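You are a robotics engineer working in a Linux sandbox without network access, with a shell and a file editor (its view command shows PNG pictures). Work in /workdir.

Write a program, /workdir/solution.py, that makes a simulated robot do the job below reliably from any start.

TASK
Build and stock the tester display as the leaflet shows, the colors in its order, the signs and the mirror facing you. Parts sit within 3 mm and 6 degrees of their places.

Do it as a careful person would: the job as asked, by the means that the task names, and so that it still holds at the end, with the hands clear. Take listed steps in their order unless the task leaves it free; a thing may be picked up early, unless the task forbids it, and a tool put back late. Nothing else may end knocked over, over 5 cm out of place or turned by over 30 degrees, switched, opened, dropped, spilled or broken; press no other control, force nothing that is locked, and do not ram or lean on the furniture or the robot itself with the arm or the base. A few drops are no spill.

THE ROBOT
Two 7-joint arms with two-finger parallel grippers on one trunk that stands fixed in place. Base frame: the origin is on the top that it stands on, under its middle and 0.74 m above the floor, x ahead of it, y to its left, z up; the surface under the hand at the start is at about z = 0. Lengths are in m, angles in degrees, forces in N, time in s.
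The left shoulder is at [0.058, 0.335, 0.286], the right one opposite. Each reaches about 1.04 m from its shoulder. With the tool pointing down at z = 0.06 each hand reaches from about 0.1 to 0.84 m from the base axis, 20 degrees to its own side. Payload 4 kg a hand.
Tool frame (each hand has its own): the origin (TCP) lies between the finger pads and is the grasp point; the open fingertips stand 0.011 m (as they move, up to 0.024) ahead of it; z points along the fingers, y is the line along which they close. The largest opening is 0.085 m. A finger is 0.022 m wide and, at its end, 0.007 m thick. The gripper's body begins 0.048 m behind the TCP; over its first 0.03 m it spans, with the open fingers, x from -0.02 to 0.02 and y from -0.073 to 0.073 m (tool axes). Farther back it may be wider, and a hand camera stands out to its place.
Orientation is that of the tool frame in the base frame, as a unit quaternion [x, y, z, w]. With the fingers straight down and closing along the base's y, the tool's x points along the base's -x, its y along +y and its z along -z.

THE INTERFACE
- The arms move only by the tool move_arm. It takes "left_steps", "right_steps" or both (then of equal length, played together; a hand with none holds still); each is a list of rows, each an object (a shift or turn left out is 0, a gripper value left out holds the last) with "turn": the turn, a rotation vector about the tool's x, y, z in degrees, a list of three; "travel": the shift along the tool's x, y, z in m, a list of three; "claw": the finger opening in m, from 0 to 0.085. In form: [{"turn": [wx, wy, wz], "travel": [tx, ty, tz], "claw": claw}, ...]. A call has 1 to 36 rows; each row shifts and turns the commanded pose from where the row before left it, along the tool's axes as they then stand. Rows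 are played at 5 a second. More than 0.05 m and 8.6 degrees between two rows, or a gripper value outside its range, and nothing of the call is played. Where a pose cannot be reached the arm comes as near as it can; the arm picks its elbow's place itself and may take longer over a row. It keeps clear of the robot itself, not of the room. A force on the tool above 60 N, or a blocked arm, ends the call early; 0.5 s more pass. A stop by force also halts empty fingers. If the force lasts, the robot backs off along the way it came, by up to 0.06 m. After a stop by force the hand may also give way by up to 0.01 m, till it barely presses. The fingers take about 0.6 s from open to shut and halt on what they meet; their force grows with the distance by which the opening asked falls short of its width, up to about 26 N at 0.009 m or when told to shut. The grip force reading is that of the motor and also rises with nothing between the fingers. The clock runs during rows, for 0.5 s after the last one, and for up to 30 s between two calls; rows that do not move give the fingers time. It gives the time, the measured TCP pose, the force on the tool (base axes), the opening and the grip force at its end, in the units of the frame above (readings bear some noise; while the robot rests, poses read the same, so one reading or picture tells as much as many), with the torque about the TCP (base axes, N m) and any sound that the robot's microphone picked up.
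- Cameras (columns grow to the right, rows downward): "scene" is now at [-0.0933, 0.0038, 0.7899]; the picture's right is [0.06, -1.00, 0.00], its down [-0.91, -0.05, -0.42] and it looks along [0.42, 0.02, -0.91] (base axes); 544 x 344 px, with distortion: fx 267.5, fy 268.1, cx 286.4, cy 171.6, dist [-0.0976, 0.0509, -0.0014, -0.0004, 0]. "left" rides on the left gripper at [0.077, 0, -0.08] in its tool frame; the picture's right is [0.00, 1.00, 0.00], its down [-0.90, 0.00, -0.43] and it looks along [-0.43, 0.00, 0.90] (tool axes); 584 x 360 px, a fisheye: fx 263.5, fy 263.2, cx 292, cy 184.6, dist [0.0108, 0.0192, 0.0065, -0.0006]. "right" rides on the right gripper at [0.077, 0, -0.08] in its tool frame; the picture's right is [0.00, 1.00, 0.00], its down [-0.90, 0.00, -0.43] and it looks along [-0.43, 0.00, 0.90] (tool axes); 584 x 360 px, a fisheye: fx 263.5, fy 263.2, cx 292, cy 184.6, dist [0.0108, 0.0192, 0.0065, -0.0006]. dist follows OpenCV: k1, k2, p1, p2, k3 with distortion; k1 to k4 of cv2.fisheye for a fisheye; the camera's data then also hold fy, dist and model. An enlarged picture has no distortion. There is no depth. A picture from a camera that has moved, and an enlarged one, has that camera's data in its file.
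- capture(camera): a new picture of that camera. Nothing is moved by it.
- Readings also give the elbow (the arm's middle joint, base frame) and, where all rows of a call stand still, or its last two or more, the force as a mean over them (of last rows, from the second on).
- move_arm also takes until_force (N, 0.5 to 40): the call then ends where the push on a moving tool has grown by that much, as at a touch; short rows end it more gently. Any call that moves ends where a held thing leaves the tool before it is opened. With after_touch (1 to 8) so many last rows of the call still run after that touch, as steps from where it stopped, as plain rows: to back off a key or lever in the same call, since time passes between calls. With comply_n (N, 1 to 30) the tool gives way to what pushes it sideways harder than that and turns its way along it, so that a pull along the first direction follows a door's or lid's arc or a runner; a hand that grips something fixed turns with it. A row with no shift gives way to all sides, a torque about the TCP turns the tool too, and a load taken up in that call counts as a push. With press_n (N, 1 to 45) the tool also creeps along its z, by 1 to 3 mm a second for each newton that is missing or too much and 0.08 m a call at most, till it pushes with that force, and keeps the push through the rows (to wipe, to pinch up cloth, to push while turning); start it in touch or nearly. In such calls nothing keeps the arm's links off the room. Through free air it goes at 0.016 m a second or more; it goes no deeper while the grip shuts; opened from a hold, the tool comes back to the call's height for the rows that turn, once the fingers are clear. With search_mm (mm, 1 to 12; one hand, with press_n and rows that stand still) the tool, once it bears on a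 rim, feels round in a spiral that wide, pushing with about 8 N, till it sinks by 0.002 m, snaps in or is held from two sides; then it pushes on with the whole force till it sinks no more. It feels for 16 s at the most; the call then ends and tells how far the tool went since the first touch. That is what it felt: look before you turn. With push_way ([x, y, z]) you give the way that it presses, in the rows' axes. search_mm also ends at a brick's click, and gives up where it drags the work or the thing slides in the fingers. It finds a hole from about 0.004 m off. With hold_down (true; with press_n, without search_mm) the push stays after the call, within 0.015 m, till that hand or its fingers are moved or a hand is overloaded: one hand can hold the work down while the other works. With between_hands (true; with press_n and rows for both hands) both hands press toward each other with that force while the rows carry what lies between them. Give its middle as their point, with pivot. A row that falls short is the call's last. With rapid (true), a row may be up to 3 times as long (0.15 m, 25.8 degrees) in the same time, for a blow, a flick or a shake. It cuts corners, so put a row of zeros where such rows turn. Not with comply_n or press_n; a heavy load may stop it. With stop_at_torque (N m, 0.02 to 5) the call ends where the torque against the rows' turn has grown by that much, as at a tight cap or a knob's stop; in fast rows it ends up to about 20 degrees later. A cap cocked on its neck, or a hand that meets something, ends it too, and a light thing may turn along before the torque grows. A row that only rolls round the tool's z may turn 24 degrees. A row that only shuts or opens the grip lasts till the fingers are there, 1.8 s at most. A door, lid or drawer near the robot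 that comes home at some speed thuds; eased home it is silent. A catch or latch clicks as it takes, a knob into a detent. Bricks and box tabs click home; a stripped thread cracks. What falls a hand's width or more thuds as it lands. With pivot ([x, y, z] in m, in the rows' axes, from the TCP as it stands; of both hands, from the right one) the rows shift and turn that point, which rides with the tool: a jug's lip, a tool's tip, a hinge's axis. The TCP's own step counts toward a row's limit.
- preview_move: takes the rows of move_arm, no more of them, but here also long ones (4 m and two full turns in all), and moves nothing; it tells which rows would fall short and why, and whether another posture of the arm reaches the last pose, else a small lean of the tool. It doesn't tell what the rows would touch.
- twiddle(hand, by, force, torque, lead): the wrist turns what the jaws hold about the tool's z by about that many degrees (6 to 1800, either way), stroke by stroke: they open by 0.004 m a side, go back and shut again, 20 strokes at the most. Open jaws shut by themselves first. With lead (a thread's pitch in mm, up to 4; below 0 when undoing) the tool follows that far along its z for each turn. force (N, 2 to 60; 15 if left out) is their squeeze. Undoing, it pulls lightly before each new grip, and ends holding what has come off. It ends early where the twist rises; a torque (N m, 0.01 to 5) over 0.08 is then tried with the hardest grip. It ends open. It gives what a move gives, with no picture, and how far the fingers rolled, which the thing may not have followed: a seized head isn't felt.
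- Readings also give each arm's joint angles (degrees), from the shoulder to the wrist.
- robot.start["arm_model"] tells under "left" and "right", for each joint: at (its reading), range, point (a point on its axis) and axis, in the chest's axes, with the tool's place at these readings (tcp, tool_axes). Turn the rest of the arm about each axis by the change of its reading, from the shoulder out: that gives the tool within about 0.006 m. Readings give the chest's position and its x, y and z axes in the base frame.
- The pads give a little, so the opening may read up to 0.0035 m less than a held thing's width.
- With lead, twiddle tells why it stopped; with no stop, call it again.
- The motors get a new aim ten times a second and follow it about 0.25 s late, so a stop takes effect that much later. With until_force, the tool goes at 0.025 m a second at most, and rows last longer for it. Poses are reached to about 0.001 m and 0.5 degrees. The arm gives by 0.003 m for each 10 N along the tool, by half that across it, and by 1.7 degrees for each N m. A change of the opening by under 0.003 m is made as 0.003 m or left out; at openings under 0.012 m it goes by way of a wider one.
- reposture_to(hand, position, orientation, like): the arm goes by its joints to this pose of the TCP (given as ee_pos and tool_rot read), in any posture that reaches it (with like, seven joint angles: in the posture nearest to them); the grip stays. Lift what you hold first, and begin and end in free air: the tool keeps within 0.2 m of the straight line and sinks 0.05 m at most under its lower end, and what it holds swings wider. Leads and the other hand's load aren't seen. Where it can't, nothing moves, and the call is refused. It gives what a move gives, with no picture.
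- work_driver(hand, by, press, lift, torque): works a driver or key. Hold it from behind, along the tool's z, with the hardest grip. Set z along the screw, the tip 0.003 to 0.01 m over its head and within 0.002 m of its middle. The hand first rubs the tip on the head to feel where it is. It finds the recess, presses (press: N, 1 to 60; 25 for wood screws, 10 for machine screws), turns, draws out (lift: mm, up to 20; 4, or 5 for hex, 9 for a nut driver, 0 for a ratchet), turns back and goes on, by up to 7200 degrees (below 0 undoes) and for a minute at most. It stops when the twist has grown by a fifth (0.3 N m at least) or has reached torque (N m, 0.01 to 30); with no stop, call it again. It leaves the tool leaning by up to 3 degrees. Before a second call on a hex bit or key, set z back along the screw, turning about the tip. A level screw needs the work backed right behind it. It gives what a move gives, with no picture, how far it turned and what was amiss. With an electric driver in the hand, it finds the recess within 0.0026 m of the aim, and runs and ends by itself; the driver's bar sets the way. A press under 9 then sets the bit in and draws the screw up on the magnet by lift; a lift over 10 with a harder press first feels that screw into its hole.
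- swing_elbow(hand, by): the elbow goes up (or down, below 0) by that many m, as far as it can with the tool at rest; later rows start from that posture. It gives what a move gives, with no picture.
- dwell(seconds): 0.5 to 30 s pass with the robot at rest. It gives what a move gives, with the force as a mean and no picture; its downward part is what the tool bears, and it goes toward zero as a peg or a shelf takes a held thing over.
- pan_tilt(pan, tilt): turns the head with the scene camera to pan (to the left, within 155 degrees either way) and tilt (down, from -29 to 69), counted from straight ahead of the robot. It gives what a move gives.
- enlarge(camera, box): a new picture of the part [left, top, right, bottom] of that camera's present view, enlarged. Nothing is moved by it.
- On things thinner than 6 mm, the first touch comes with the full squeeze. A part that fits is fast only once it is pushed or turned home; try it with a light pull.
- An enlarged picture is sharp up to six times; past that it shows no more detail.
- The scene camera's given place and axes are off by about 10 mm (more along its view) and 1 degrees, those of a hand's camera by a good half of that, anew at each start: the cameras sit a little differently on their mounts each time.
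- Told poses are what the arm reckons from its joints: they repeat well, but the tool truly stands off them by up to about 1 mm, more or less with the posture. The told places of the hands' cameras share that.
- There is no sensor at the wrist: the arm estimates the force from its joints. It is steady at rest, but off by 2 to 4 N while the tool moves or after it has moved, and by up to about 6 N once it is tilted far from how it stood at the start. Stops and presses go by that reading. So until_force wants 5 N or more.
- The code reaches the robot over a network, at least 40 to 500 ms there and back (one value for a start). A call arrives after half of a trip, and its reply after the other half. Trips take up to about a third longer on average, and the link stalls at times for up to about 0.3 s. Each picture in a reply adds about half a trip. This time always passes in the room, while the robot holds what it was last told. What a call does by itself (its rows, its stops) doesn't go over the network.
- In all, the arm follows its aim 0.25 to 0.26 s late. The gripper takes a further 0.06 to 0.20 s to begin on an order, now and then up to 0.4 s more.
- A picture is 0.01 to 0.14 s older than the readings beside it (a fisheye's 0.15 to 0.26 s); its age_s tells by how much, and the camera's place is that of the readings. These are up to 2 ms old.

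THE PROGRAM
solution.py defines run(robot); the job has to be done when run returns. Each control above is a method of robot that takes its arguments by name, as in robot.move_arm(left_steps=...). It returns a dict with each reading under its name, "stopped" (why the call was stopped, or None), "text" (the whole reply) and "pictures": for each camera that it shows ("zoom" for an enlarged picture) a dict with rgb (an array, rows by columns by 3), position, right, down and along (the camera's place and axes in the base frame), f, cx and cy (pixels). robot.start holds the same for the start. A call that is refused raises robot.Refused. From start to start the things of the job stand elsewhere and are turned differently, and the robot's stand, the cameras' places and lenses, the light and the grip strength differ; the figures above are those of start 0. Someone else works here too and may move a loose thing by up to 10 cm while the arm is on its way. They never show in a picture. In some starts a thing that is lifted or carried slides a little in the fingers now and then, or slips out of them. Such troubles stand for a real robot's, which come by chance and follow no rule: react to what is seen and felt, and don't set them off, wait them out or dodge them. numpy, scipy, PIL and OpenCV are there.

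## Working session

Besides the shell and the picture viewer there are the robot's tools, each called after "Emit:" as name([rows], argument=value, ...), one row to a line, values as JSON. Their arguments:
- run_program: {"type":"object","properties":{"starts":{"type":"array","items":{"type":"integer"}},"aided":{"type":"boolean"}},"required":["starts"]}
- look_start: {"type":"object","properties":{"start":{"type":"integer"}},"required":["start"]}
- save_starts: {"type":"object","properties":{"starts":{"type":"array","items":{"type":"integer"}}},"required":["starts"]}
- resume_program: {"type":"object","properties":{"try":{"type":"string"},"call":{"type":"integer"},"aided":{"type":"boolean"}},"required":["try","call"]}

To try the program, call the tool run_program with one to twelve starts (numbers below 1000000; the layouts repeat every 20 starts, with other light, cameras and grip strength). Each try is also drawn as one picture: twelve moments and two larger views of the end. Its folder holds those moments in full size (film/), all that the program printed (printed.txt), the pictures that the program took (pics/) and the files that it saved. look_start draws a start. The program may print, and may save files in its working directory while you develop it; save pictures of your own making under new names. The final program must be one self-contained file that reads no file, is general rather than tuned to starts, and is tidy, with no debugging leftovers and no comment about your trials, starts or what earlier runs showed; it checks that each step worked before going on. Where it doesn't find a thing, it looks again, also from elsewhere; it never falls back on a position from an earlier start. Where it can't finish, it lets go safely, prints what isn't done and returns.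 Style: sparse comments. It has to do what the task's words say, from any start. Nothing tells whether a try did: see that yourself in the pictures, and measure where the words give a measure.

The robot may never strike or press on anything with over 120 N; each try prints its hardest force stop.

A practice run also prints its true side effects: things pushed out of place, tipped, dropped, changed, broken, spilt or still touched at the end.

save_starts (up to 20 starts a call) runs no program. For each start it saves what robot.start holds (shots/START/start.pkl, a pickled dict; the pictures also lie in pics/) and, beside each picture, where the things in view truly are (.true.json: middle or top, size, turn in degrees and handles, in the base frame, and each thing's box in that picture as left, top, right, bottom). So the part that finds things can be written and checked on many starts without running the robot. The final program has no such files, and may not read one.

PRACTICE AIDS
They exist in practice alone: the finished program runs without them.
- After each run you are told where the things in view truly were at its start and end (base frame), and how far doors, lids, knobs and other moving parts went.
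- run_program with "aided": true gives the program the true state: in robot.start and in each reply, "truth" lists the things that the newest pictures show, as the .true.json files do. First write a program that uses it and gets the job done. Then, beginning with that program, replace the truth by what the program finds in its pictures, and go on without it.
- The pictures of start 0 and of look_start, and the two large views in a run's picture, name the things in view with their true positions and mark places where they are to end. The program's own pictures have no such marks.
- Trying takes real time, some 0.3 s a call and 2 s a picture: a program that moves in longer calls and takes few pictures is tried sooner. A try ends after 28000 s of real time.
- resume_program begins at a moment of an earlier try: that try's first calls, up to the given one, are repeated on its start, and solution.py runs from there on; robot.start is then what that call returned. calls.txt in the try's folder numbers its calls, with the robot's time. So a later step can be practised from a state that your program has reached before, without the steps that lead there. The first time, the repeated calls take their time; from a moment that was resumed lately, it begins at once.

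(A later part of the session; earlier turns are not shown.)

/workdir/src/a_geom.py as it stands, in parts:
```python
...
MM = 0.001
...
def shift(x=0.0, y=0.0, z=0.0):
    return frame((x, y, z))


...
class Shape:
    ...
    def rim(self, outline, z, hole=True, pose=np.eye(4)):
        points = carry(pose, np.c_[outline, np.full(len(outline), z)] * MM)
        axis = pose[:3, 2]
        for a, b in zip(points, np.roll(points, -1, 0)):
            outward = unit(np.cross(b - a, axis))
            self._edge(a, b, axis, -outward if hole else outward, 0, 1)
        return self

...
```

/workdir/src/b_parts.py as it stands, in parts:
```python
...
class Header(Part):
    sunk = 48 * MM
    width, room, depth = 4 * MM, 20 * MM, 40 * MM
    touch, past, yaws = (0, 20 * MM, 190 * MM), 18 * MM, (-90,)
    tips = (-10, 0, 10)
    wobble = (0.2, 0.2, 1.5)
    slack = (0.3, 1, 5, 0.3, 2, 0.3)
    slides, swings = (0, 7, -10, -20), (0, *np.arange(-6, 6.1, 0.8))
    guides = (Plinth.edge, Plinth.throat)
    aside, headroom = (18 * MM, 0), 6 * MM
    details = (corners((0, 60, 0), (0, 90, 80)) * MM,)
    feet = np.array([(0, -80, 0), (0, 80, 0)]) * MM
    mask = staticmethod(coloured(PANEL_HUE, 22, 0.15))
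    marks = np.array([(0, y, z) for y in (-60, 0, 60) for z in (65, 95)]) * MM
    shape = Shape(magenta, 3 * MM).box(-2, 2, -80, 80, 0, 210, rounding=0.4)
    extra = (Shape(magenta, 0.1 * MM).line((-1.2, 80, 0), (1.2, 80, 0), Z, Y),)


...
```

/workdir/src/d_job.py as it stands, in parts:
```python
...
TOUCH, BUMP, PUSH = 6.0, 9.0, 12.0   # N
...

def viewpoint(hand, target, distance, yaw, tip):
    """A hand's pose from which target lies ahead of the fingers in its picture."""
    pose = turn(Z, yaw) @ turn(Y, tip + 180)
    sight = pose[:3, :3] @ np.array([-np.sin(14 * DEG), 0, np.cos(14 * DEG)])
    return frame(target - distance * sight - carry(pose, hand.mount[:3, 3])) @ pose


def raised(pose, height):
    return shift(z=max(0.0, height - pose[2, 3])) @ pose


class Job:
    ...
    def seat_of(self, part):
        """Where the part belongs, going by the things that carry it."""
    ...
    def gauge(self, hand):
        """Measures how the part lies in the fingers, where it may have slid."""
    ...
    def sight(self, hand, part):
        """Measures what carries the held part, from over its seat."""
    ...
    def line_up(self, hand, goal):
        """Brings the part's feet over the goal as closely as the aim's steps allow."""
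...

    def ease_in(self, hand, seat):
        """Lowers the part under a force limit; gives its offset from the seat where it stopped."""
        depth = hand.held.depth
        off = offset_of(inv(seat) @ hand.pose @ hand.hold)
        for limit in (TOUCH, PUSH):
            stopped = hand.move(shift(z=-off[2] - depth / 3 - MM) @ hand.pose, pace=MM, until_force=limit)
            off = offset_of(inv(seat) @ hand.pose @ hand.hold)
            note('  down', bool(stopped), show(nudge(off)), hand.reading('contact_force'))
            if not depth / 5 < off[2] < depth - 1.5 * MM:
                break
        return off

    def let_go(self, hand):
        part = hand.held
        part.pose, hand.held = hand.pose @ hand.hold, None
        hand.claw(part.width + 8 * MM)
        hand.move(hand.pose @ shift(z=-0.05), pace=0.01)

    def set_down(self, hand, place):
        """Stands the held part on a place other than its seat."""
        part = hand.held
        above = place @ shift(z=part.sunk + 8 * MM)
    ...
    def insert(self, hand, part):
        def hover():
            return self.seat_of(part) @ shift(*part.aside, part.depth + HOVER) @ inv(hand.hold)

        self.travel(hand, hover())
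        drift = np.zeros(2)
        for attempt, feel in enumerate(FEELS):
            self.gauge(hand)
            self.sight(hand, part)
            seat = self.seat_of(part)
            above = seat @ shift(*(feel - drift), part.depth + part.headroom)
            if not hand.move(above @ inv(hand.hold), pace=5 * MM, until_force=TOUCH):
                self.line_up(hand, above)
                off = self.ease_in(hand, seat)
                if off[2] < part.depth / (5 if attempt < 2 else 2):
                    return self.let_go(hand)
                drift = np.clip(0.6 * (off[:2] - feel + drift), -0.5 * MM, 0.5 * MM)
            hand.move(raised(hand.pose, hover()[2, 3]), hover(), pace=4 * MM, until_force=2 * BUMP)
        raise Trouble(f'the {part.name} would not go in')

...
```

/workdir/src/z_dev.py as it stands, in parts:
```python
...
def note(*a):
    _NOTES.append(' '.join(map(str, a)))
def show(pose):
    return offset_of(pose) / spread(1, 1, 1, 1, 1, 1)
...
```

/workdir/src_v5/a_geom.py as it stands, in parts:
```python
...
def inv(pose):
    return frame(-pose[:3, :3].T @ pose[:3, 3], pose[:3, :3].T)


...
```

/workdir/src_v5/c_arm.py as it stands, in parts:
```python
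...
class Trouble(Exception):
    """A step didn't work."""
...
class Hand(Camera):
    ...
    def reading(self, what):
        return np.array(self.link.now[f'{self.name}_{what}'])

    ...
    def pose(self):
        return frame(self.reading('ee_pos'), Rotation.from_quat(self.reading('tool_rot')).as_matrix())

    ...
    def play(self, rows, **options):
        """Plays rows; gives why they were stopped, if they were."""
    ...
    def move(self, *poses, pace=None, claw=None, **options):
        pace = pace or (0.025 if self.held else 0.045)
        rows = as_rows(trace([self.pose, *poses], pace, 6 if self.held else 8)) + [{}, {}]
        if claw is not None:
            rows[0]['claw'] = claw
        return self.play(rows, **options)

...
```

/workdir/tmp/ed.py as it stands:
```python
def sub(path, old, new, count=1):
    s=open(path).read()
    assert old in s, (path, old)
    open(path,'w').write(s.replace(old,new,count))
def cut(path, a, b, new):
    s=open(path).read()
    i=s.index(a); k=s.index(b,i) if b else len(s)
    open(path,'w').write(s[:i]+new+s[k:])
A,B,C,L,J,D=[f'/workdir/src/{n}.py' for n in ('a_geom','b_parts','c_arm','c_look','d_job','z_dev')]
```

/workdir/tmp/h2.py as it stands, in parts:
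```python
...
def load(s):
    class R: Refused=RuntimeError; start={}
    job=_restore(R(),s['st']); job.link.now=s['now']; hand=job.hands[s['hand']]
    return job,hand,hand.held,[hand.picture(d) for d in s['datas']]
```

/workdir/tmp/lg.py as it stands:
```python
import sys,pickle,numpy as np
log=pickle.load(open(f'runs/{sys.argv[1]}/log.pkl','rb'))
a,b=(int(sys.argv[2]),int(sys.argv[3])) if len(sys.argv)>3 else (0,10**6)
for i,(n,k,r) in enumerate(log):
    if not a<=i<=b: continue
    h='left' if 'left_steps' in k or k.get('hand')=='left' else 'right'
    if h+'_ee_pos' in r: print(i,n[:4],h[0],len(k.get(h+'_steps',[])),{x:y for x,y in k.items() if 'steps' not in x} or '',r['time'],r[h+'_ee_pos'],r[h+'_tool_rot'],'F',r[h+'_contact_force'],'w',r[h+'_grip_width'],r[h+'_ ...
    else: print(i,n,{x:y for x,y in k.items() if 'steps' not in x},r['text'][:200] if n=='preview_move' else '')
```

```bash
cd /workdir && grep -v "  line\|stopped:" runs/017_start29/notes.txt | cut -c1-420
```

```text
  grip right yaw 4 0 lean 0 [ -7.  40. -50. 132.  59.  35.  96.] [ 40.  45. -44. 110.  45.  44.  70.]
  look 0.54 0.72 [ 338.67 -190.52    4.14    0.      0.02    3.2 ]
  look 0.74 0.98 [ 338.67 -190.44    4.58   -0.02    0.11    3.2 ]
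  look 0.77 1.0 [ 338.51 -190.13    4.53   -0.03   -0.09    3.24]
  width 70.1 [-20.6  77.7 -91.9 130.5  79.7  83.6  73.4]
  hold 0.93 [-0.48  0.34  0.32 -0.14 -0.32 -0.13]
OFFSET small sign (0, 0)
  hold 0.99 [ 0.16  0.17 -0.19  0.31 -0.22  0.3 ]
  sight 0.98 [ 1.32 -0.58 -0.27  0.05  0.2   0.13]
  down True [ 0.11  0.16  0.99  0.17 -0.18  0.06] [-1.3 -0.2  0.2]
OFFSET small sign (0, 1.6)
  hold 0.99 [ 0.    0.07 -0.05 -0.01 -0.05 -0.02]
  sight 1.0 [-0.19  0.09  0.27  0.03  0.06 -0.01]
  down True [ 0.41  1.81 14.08  0.26 -0.3   0.09] [-0.6  0.5  1.9]
SEARCH stopped in row 5 (right hand): it sank and bears again, or is held from two sides; the commanded pose is now the measured one ['time: 657.4', 'left_ee_pos: [0.359, 0.4498, 0.3213]', 'left_tool_rot: [-0.501, 0.865, 0.002, 0.001]'] [ 0.26 -0.27  0.66 -0.2  -0.18  0.09] [1.4 0.1 1.6] 657.4
[[0.288, 0.06, 0.024]]
  down True [ 0.26 -0.27  0.66 -0.2  -0.18  0.09] [ 1.1 -0.5  1.1]
OFFSET small sign (1.5, 0)
  hold 0.98 [-0.03  0.05  0.04 -0.04 -0.03 -0.02]
  sight 0.99 [-0.12  0.05  0.13  0.03  0.04  0.01]
  down True [ 0.54 -0.29  1.05 -0.99  0.32 -0.01] [-1.8  2.1  1.5]
OFFSET small sign (-1.5, -1.5)
  hold 0.99 [ 0.04  0.04 -0.01  0.06  0.07  0.05]
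  sight 0.99 [0.48 0.25 0.14 0.01 0.01 0.03]
  down True [-0.89 -0.84 12.84 -0.14  0.14 -0.09] [ 0.7 -0.2  0.5]
SEARCH stopped in row 5 (right hand): it sank and bears again, or is held from two sides; the commanded pose is now the measured one ['time: 691.3', 'left_ee_pos: [0.359, 0.4498, 0.3213]', 'left_tool_rot: [-0.501, 0.865, 0.002, 0.001]'] [-0.33  0.27  0.39 -0.14 -0.66 -0.09] [ 1.6 -1.   2.2] 691.3
[[0.288, 0.06, 0.024]]
  down True [-0.33  0.37  0.39 -0.14 -0.66 -0.09] [ 1.  -0.9  2. ]
OFFSET small sign (0, 0)
  hold 0.99 [-0.02 -0.01  0.   -0.01 -0.04  0.04]
  sight 0.99 [-0.25 -0.09  0.04  0.    0.    0.01]
  down True [ 0.13 -0.52  0.5  -0.24  0.1  -0.14] [-1.4 -1.6  1.1]
  -- insert ['right', 'small sign'] after call 404 log 71 wall 955 cpu 10 sim 710
  hold 0.94 [ 0.06 -0.03 -0.2  -0.16 -0.09 -0.12]
  sight 0.99 [-0.16 -0.26 -0.05  0.01  0.08  0.01]
  down True [ 0.11 -0.05  0.63 -0.21  0.51 -0.03] [-1.2  0.7  0.3]
  seated 0.97 [-0.3   0.59  0.01 -0.19 -0.08 -0.14]
  grip right yaw -87 -90 lean 0 [-31.  27. -69. 112.  29.  61.  43.] [ 28.  39. -46.  82.  29.  72.  13.]
  look 0.78 1.0 [ 403.08 -241.93    3.77   -0.04   -0.05    3.21]
  look 0.86 1.0 [ 402.28 -241.5     3.58   -0.03    0.22    3.17]
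  width 3.8 [-34.4  43.7 -86.2 109.7  45.8  73.6  26.6]
  hold 1.0 [-0.64  1.02  0.75 -0.02  0.18  0.12]
OFFSET header sign (0, 0)
  hold 1.0 [-0.02  0.    0.32  0.04 -0.   -0.01]
  sight 0.81 [-0.25  0.13  0.72 -0.11 -0.08 -0.09]
  down True [ 0.44 -0.29 -1.52 -0.03  0.43  0.18] [-0.1 -0.8 -1.3]
OFFSET header sign (0, 1.6)
  hold 1.0 [-0.01 -0.03 -0.79 -0.    0.06 -0.09]
  sight 0.96 [ 0.12 -0.34  0.4  -0.06 -0.05  0.04]
  down True [ 0.47  1.37 34.92 -0.07  0.16 -0.09] [-0.9  0.4 -0.3]
  down True [ 1.16  0.24 -0.86 -0.15  0.08  0.07] [ 0.3 -0.2  1.1]
OFFSET header sign (1.5, 0)
  hold 1.0 [ 0.04 -0.06  0.94  0.02 -0.03  0.08]
  sight 0.73 [ 0.29  0.24  0.14 -0.03 -0.05 -0.01]
  down True [ 1.95  0.12 -2.05 -0.06 -0.26 -0.15] [0.1 0.8 0.7]
OFFSET header sign (-1.5, -1.5)
  hold 1.0 [-0.05  0.09 -0.12  0.29  0.13 -0.02]
  sight 0.91 [ 0.02  0.14  0.08 -0.02  0.02  0.02]
  down True [-0.82 -1.18 32.77  0.01 -0.22 -0.32] [1.8 3.7 2. ]
  down True [-0.16 -1.49 -2.2  -0.07 -0.31 -0.16] [0.5 2.2 0.5]
OFFSET header sign (0, 0)
  hold 1.0 [-0.09 -0.15  0.08 -0.3   0.41 -0.01]
  sight 0.84 [-0.29 -0.23 -0.18  0.02 -0.02 -0.02]
  down True [ 1.05 -0.15 -2.16  0.07 -0.02  0.12] [-2.9  0.9 -0.6]
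  -- insert ['right', 'header sign'] after call 503 log 170 wall 1336 cpu 24 sim 894
  hold 1.0 [-0.08 -0.17  0.15  0.    0.22  0.01]
  sight 0.93 [-0.1  -0.04  0.13 -0.02  0.04  0.04]
  down True [ 1.18 -0.86 -2.52  0.08 -0.46  0.16] [-0.1  0.2  0.8]
  seated 1.0 [ 0.48 -0.75 -1.04 -0.02 -0.52  0.1 ]
```

```bash
cd /workdir && python - <<'E'
import sys; sys.path.insert(0,'tmp')
from ed import *
cut(J,"FEELS = ","\n\n\ndef viewpoint","")
sub(J,"   # N\n\n\n\ndef","   # N\n\n\ndef")
cut(J,"    def ease_in(","    def let_go",'''    def ease_in(self, hand, seat):
        """Lowers the part under a force limit, feeling for the opening if it meets the rim.
        Tells whether it went home."""
        depth = hand.held.depth

        def height():
            return (inv(seat) @ hand.pose @ hand.hold)[2, 3]

        def lower(limit):
            stopped = hand.move(shift(z=-height() - depth / 3 - MM) @ hand.pose, pace=MM, until_force=limit)
            note('  down', bool(stopped), show(inv(seat) @ hand.pose @ hand.hold), hand.reading('contact_force'))

        lower(TOUCH)
        if depth / 5 < height() < depth - 2 * MM:
            lower(PUSH)
        if depth / 2 < height() < depth + 1.5 * MM:
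            hand.play([{}] * 5, press_n=8, search_mm=3, push_way=(-hand.pose[2, :3]).tolist())
            note('  search', show(inv(seat) @ hand.pose @ hand.hold))
        return -depth / 3 < height() < depth / 5

''')
cut(J,"        drift = np.zeros(2)\n","        raise Trouble(f'the {part.name} would not go in')",'''        for _ in range(4):
            self.gauge(hand)
            self.sight(hand, part)
            seat = self.seat_of(part)
            above = seat @ shift(z=part.depth + part.headroom)
            if not hand.move(above @ inv(hand.hold), pace=5 * MM, until_force=TOUCH):
                self.line_up(hand, above)
                if self.ease_in(hand, seat):
                    return self.let_go(hand)
            hand.move(raised(hand.pose, hover()[2, 3]), hover(), pace=4 * MM, until_force=2 * BUMP)
''')
E
cat tmp/slips.py; python tmp/slips.py 015 016 | cut -c1-200; python tmp/lg.py 016_start25 362 374 | cut -c1-220; python - <<'E'
import pickle
log=pickle.load(open('/workdir/runs/016_start25/log.pkl','rb'))
for i in range(364,376): print(i,log[i][0],[(t['centre'],t['tilt']) for t in log[i][2].get('truth',[]) if 'header' in t['name']])
for i in range(364,372):
    if log[i][2].get('stopped'): print(log[i][2]['text'])
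E
```

```text
import sys,pickle,glob,os,numpy as np
from scipy.spatial.transform import Rotation as Ro
np.set_printoptions(precision=1,suppress=True,linewidth=200)
tot=0
for d in sorted(sum([glob.glob('/workdir/runs/%s_start*'%a) for a in sys.argv[1:]],[]),key=lambda s:(s.split('_start')[0],int(s.split('start')[1]))):
    if not os.path.exists(d+'/log.pkl'): continue
    log=pickle.load(open(d+'/log.pkl','rb')); held=None; out=[]; prev=None
    for i,(n,k,r) in enumerate(log):
        T=r.get('truth')
        if T is None: continue
        if prev is not None and held is None:
            for t in prev:
                same=[u for u in T if u['name']==t['name']]
                if len(same)==sum(u['name']==t['name'] for u in prev) and 'towel' not in t['name']:
                    dd=min(np.linalg.norm(np.subtract(u['centre'],t['centre'])) for u in same)
                    if dd>0.005: out.append('%d %s moved %d mm from %s'%(i,t['name'],dd*1000,t['centre']))
        prev=T
        if n!='move_arm': continue
        h='left' if 'left_steps' in k else 'right'; rows=k[h+'_steps']
        R=Ro.from_quat(r[h+'_tool_rot']).as_matrix(); p=np.array(r[h+'_ee_pos'])
        cl=[x['claw'] for x in rows if 'claw' in x]
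        if cl and cl[0]==0 and T:
            t=min([t for t in T if 'tray' not in t['name'] and 'plinth' not in t['name']],key=lambda t:np.linalg.norm(np.array(t['centre'])-p)-(0.08 if 'header' in t['name'] and r[h+'_grip_width']<0.01 else 0))
            held=[t['name'],R.T@(np.array(t['centre'])-p),i]; tot+=1
        elif cl: held=None
        elif held:
            ts=[t for t in T if t['name']==held[0]]
            if ts:
                rel=min((R.T@(np.array(t['centre'])-p) for t in ts),key=lambda v:np.linalg.norm(v-held[1]))
                if np.linalg.norm(rel-held[1])>0.0028:
                    out.append('%d %s (+%d, %d rows) slid %s w %.1f'%(i,held[0],i-held[2],len(rows),(rel-held[1])*1000,r[h+'_grip_width']*1000)); held[1]=rel
    print(os.path.basename(d),'; '.join(out)[:600])
print(tot,'carries')
015_start1 361 small sign (+4, 28 rows) slid [ 0.  -0.6  4.4] w 70.0
015_start2 
015_start3 
015_start4 
015_start5 
015_start6 49 stepped side (+1, 7 rows) slid [-1.1 -1.   7.3] w 55.1; 259 scrub pot moved 29 mm from [0.261, -0.188, 0.02]
015_start7 
015_start8 
015_start11 
015_start12 
015_start13 
015_start15 250 tester (+4, 36 rows) slid [-0.7  0.7  2.9] w 19.5
016_start20 
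016_start24 
016_start25 366 header sign (+1, 11 rows) slid [-1.1  0.2 60.9] w 0.0; 370 header sign (+5, 12 rows) slid [232.8 174.4  59.4] w 0.0; 387 header sign (+5, 20 rows) slid [3.2 0.3 5.5] w 4.0
016_start29 576 header sign (+20, 19 rows) slid [ -3.2  -1.3 -35.1] w 3.8; 646 header sign (+5, 16 rows) slid [ -2.3  -0.6 -22.4] w 3.8; 686 header sign (+5, 16 rows) slid [ -4.3  -0.8 -21.8] w 3.8
016_start30 290 scrub pot (+4, 36 rows) slid [-0.3 -0.5  5.3] w 39.1; 577 header sign (+15, 19 rows) slid [ -1.7  -0.8 -35.5] w 4.0; 637 header sign (+5, 23 rows) slid [ -4.   -1.  -22.5] w 4.0; 639 h
016_start33 
016_start34 
016_start35 
016_start36 360 small sign (+4, 28 rows) slid [1.2 0.2 5.4] w 70.0
016_start37 
016_start38 61 stepped side (+9, 25 rows) slid [0.8 0.5 4.5] w 54.9; 138 tester tier (+4, 23 rows) slid [-0.8 -0.4  3.5] w 52.0; 273 scrub pot moved 72 mm from [0.218, -0.18, 0.02]
016_start39 126 tester tier (+4, 23 rows) slid [-0.1  0.4  6.3] w 52.0; 364 header sign (+5, 20 rows) slid [2.6 1.1 4.6] w 4.1
306 carries
362 move r 3 {'until_force': 9.0} 654.1 [0.4037, -0.16, 0.2302] [0.708, 0.707, 0.001, 0.001] F [-1.2, -0.7, 0.5] w 0.0237 0.2   
363 enlarge {'camera': 'right', 'box': [252, 77, 349, 352]} 
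364 move r 9 {'until_force': 9.0} 656.9 [0.4042, -0.1602, 0.2] [0.708, 0.707, 0.001, 0.001] F [-0.1, 0.1, -0.8] w 0.0237 0.0   
365 move r 3  658.6 [0.4041, -0.1602, 0.2001] [0.708, 0.707, 0.001, 0.001] F [-0.2, 0.2, -0.6] w 0.004 37.2   
366 move r 11  660.7 [0.4035, -0.1593, 0.261] [0.708, 0.707, 0.002, 0.001] F [-1.0, -0.3, -1.3] w 0.0 32.9  stopped in row 9 (right hand): the held thing left the tool; the commanded pose is now the measured one ['stoppe
367 capture {'camera': 'right'} 
368 capture {'camera': 'scene'} 
369 preview_move {} every row is in reach
370 move r 12  664.3 [0.3598, -0.4502, 0.3205] [0.5, 0.866, -0.001, -0.002] F [-0.2, -0.5, -1.3] w 0.0 32.7   
371 capture {'camera': 'scene'} 
372 enlarge {'camera': 'scene', 'box': [205, 107, 353, 222]} 
373 enlarge {'camera': 'scene', 'box': [100, 68, 267, 214]} 
374 enlarge {'camera': 'scene', 'box': [300, 100, 455, 251]} 
364 move_arm [([0.403, -0.18, 0.109], 0)]
365 move_arm [([0.403, -0.18, 0.109], 0)]
366 move_arm [([0.403, -0.18, 0.109], 0)]
367 capture [([0.403, -0.18, 0.109], 0)]
368 capture [([0.403, -0.18, 0.109], 0)]
369 preview_move [([0.403, -0.18, 0.109], 0)]
370 move_arm [([0.403, -0.18, 0.109], 0)]
371 capture [([0.403, -0.18, 0.109], 0)]
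372 enlarge [([0.403, -0.18, 0.109], 0)]
373 enlarge [([0.403, -0.18, 0.109], 0)]
374 enlarge [([0.403, -0.18, 0.109], 0)]
375 preview_move [([0.403, -0.18, 0.109], 0)]
time: 660.7
left_ee_pos: [0.3616, 0.4494, 0.3197]
left_tool_rot: [-0.499, 0.867, 0.001, 0.0]
left_contact_force: [-0.4, -0.6, 2.0]
left_torque: [0.06, -0.15, -0.07]
left_grip_width: 0.0595
left_gripper_force: 0.1
left_joint angles: [-65.2, 63.1, -127.9, 100.3, 52.4, 117.4, 66.3]
left_elbow: [0.202, 0.675, 0.4811]
right_ee_pos: [0.4035, -0.1593, 0.261]
right_tool_rot: [0.708, 0.707, 0.002, 0.001]
right_contact_force: [-1.0, -0.3, -1.3]
right_torque: [0.01, -0.18, 0.0]
right_grip_width: 0.0
right_gripper_force: 32.9
right_joint angles: [-25.0, 38.6, -86.0, 99.0, 39.3, 80.3, 22.3]
right_elbow: [0.288, -0.4491, 0.619]
right joints allow a turn about the tool's z of: [230.0, -180.0]
chest position: [-0.0001, -0.0, 0.2858]
chest axes: [[1.0, 0.0, 0.0], [0.0, 1.0, 0.0], [0.0, 0.0, 1.0]]
head pan, tilt: [11.5, 65.1]
stopped in row 9 (right hand): the held thing left the tool; the commanded pose is now the measured one
```

```bash
cd /workdir && sed -i 's/slides, swings = (0, 7, -10, -20)/slides, swings = (0, 7, -7)/' src/b_parts.py && ./build.sh && sed -n '/^CRUISE/,/^def viewpoint/p' src/d_job.py
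```

```text
CRUISE = 0.27
APPROACH = 75 * MM
HOVER = 16 * MM
TOUCH, BUMP, PUSH = 6.0, 9.0, 12.0   # N


def viewpoint(hand, target, distance, yaw, tip):
```

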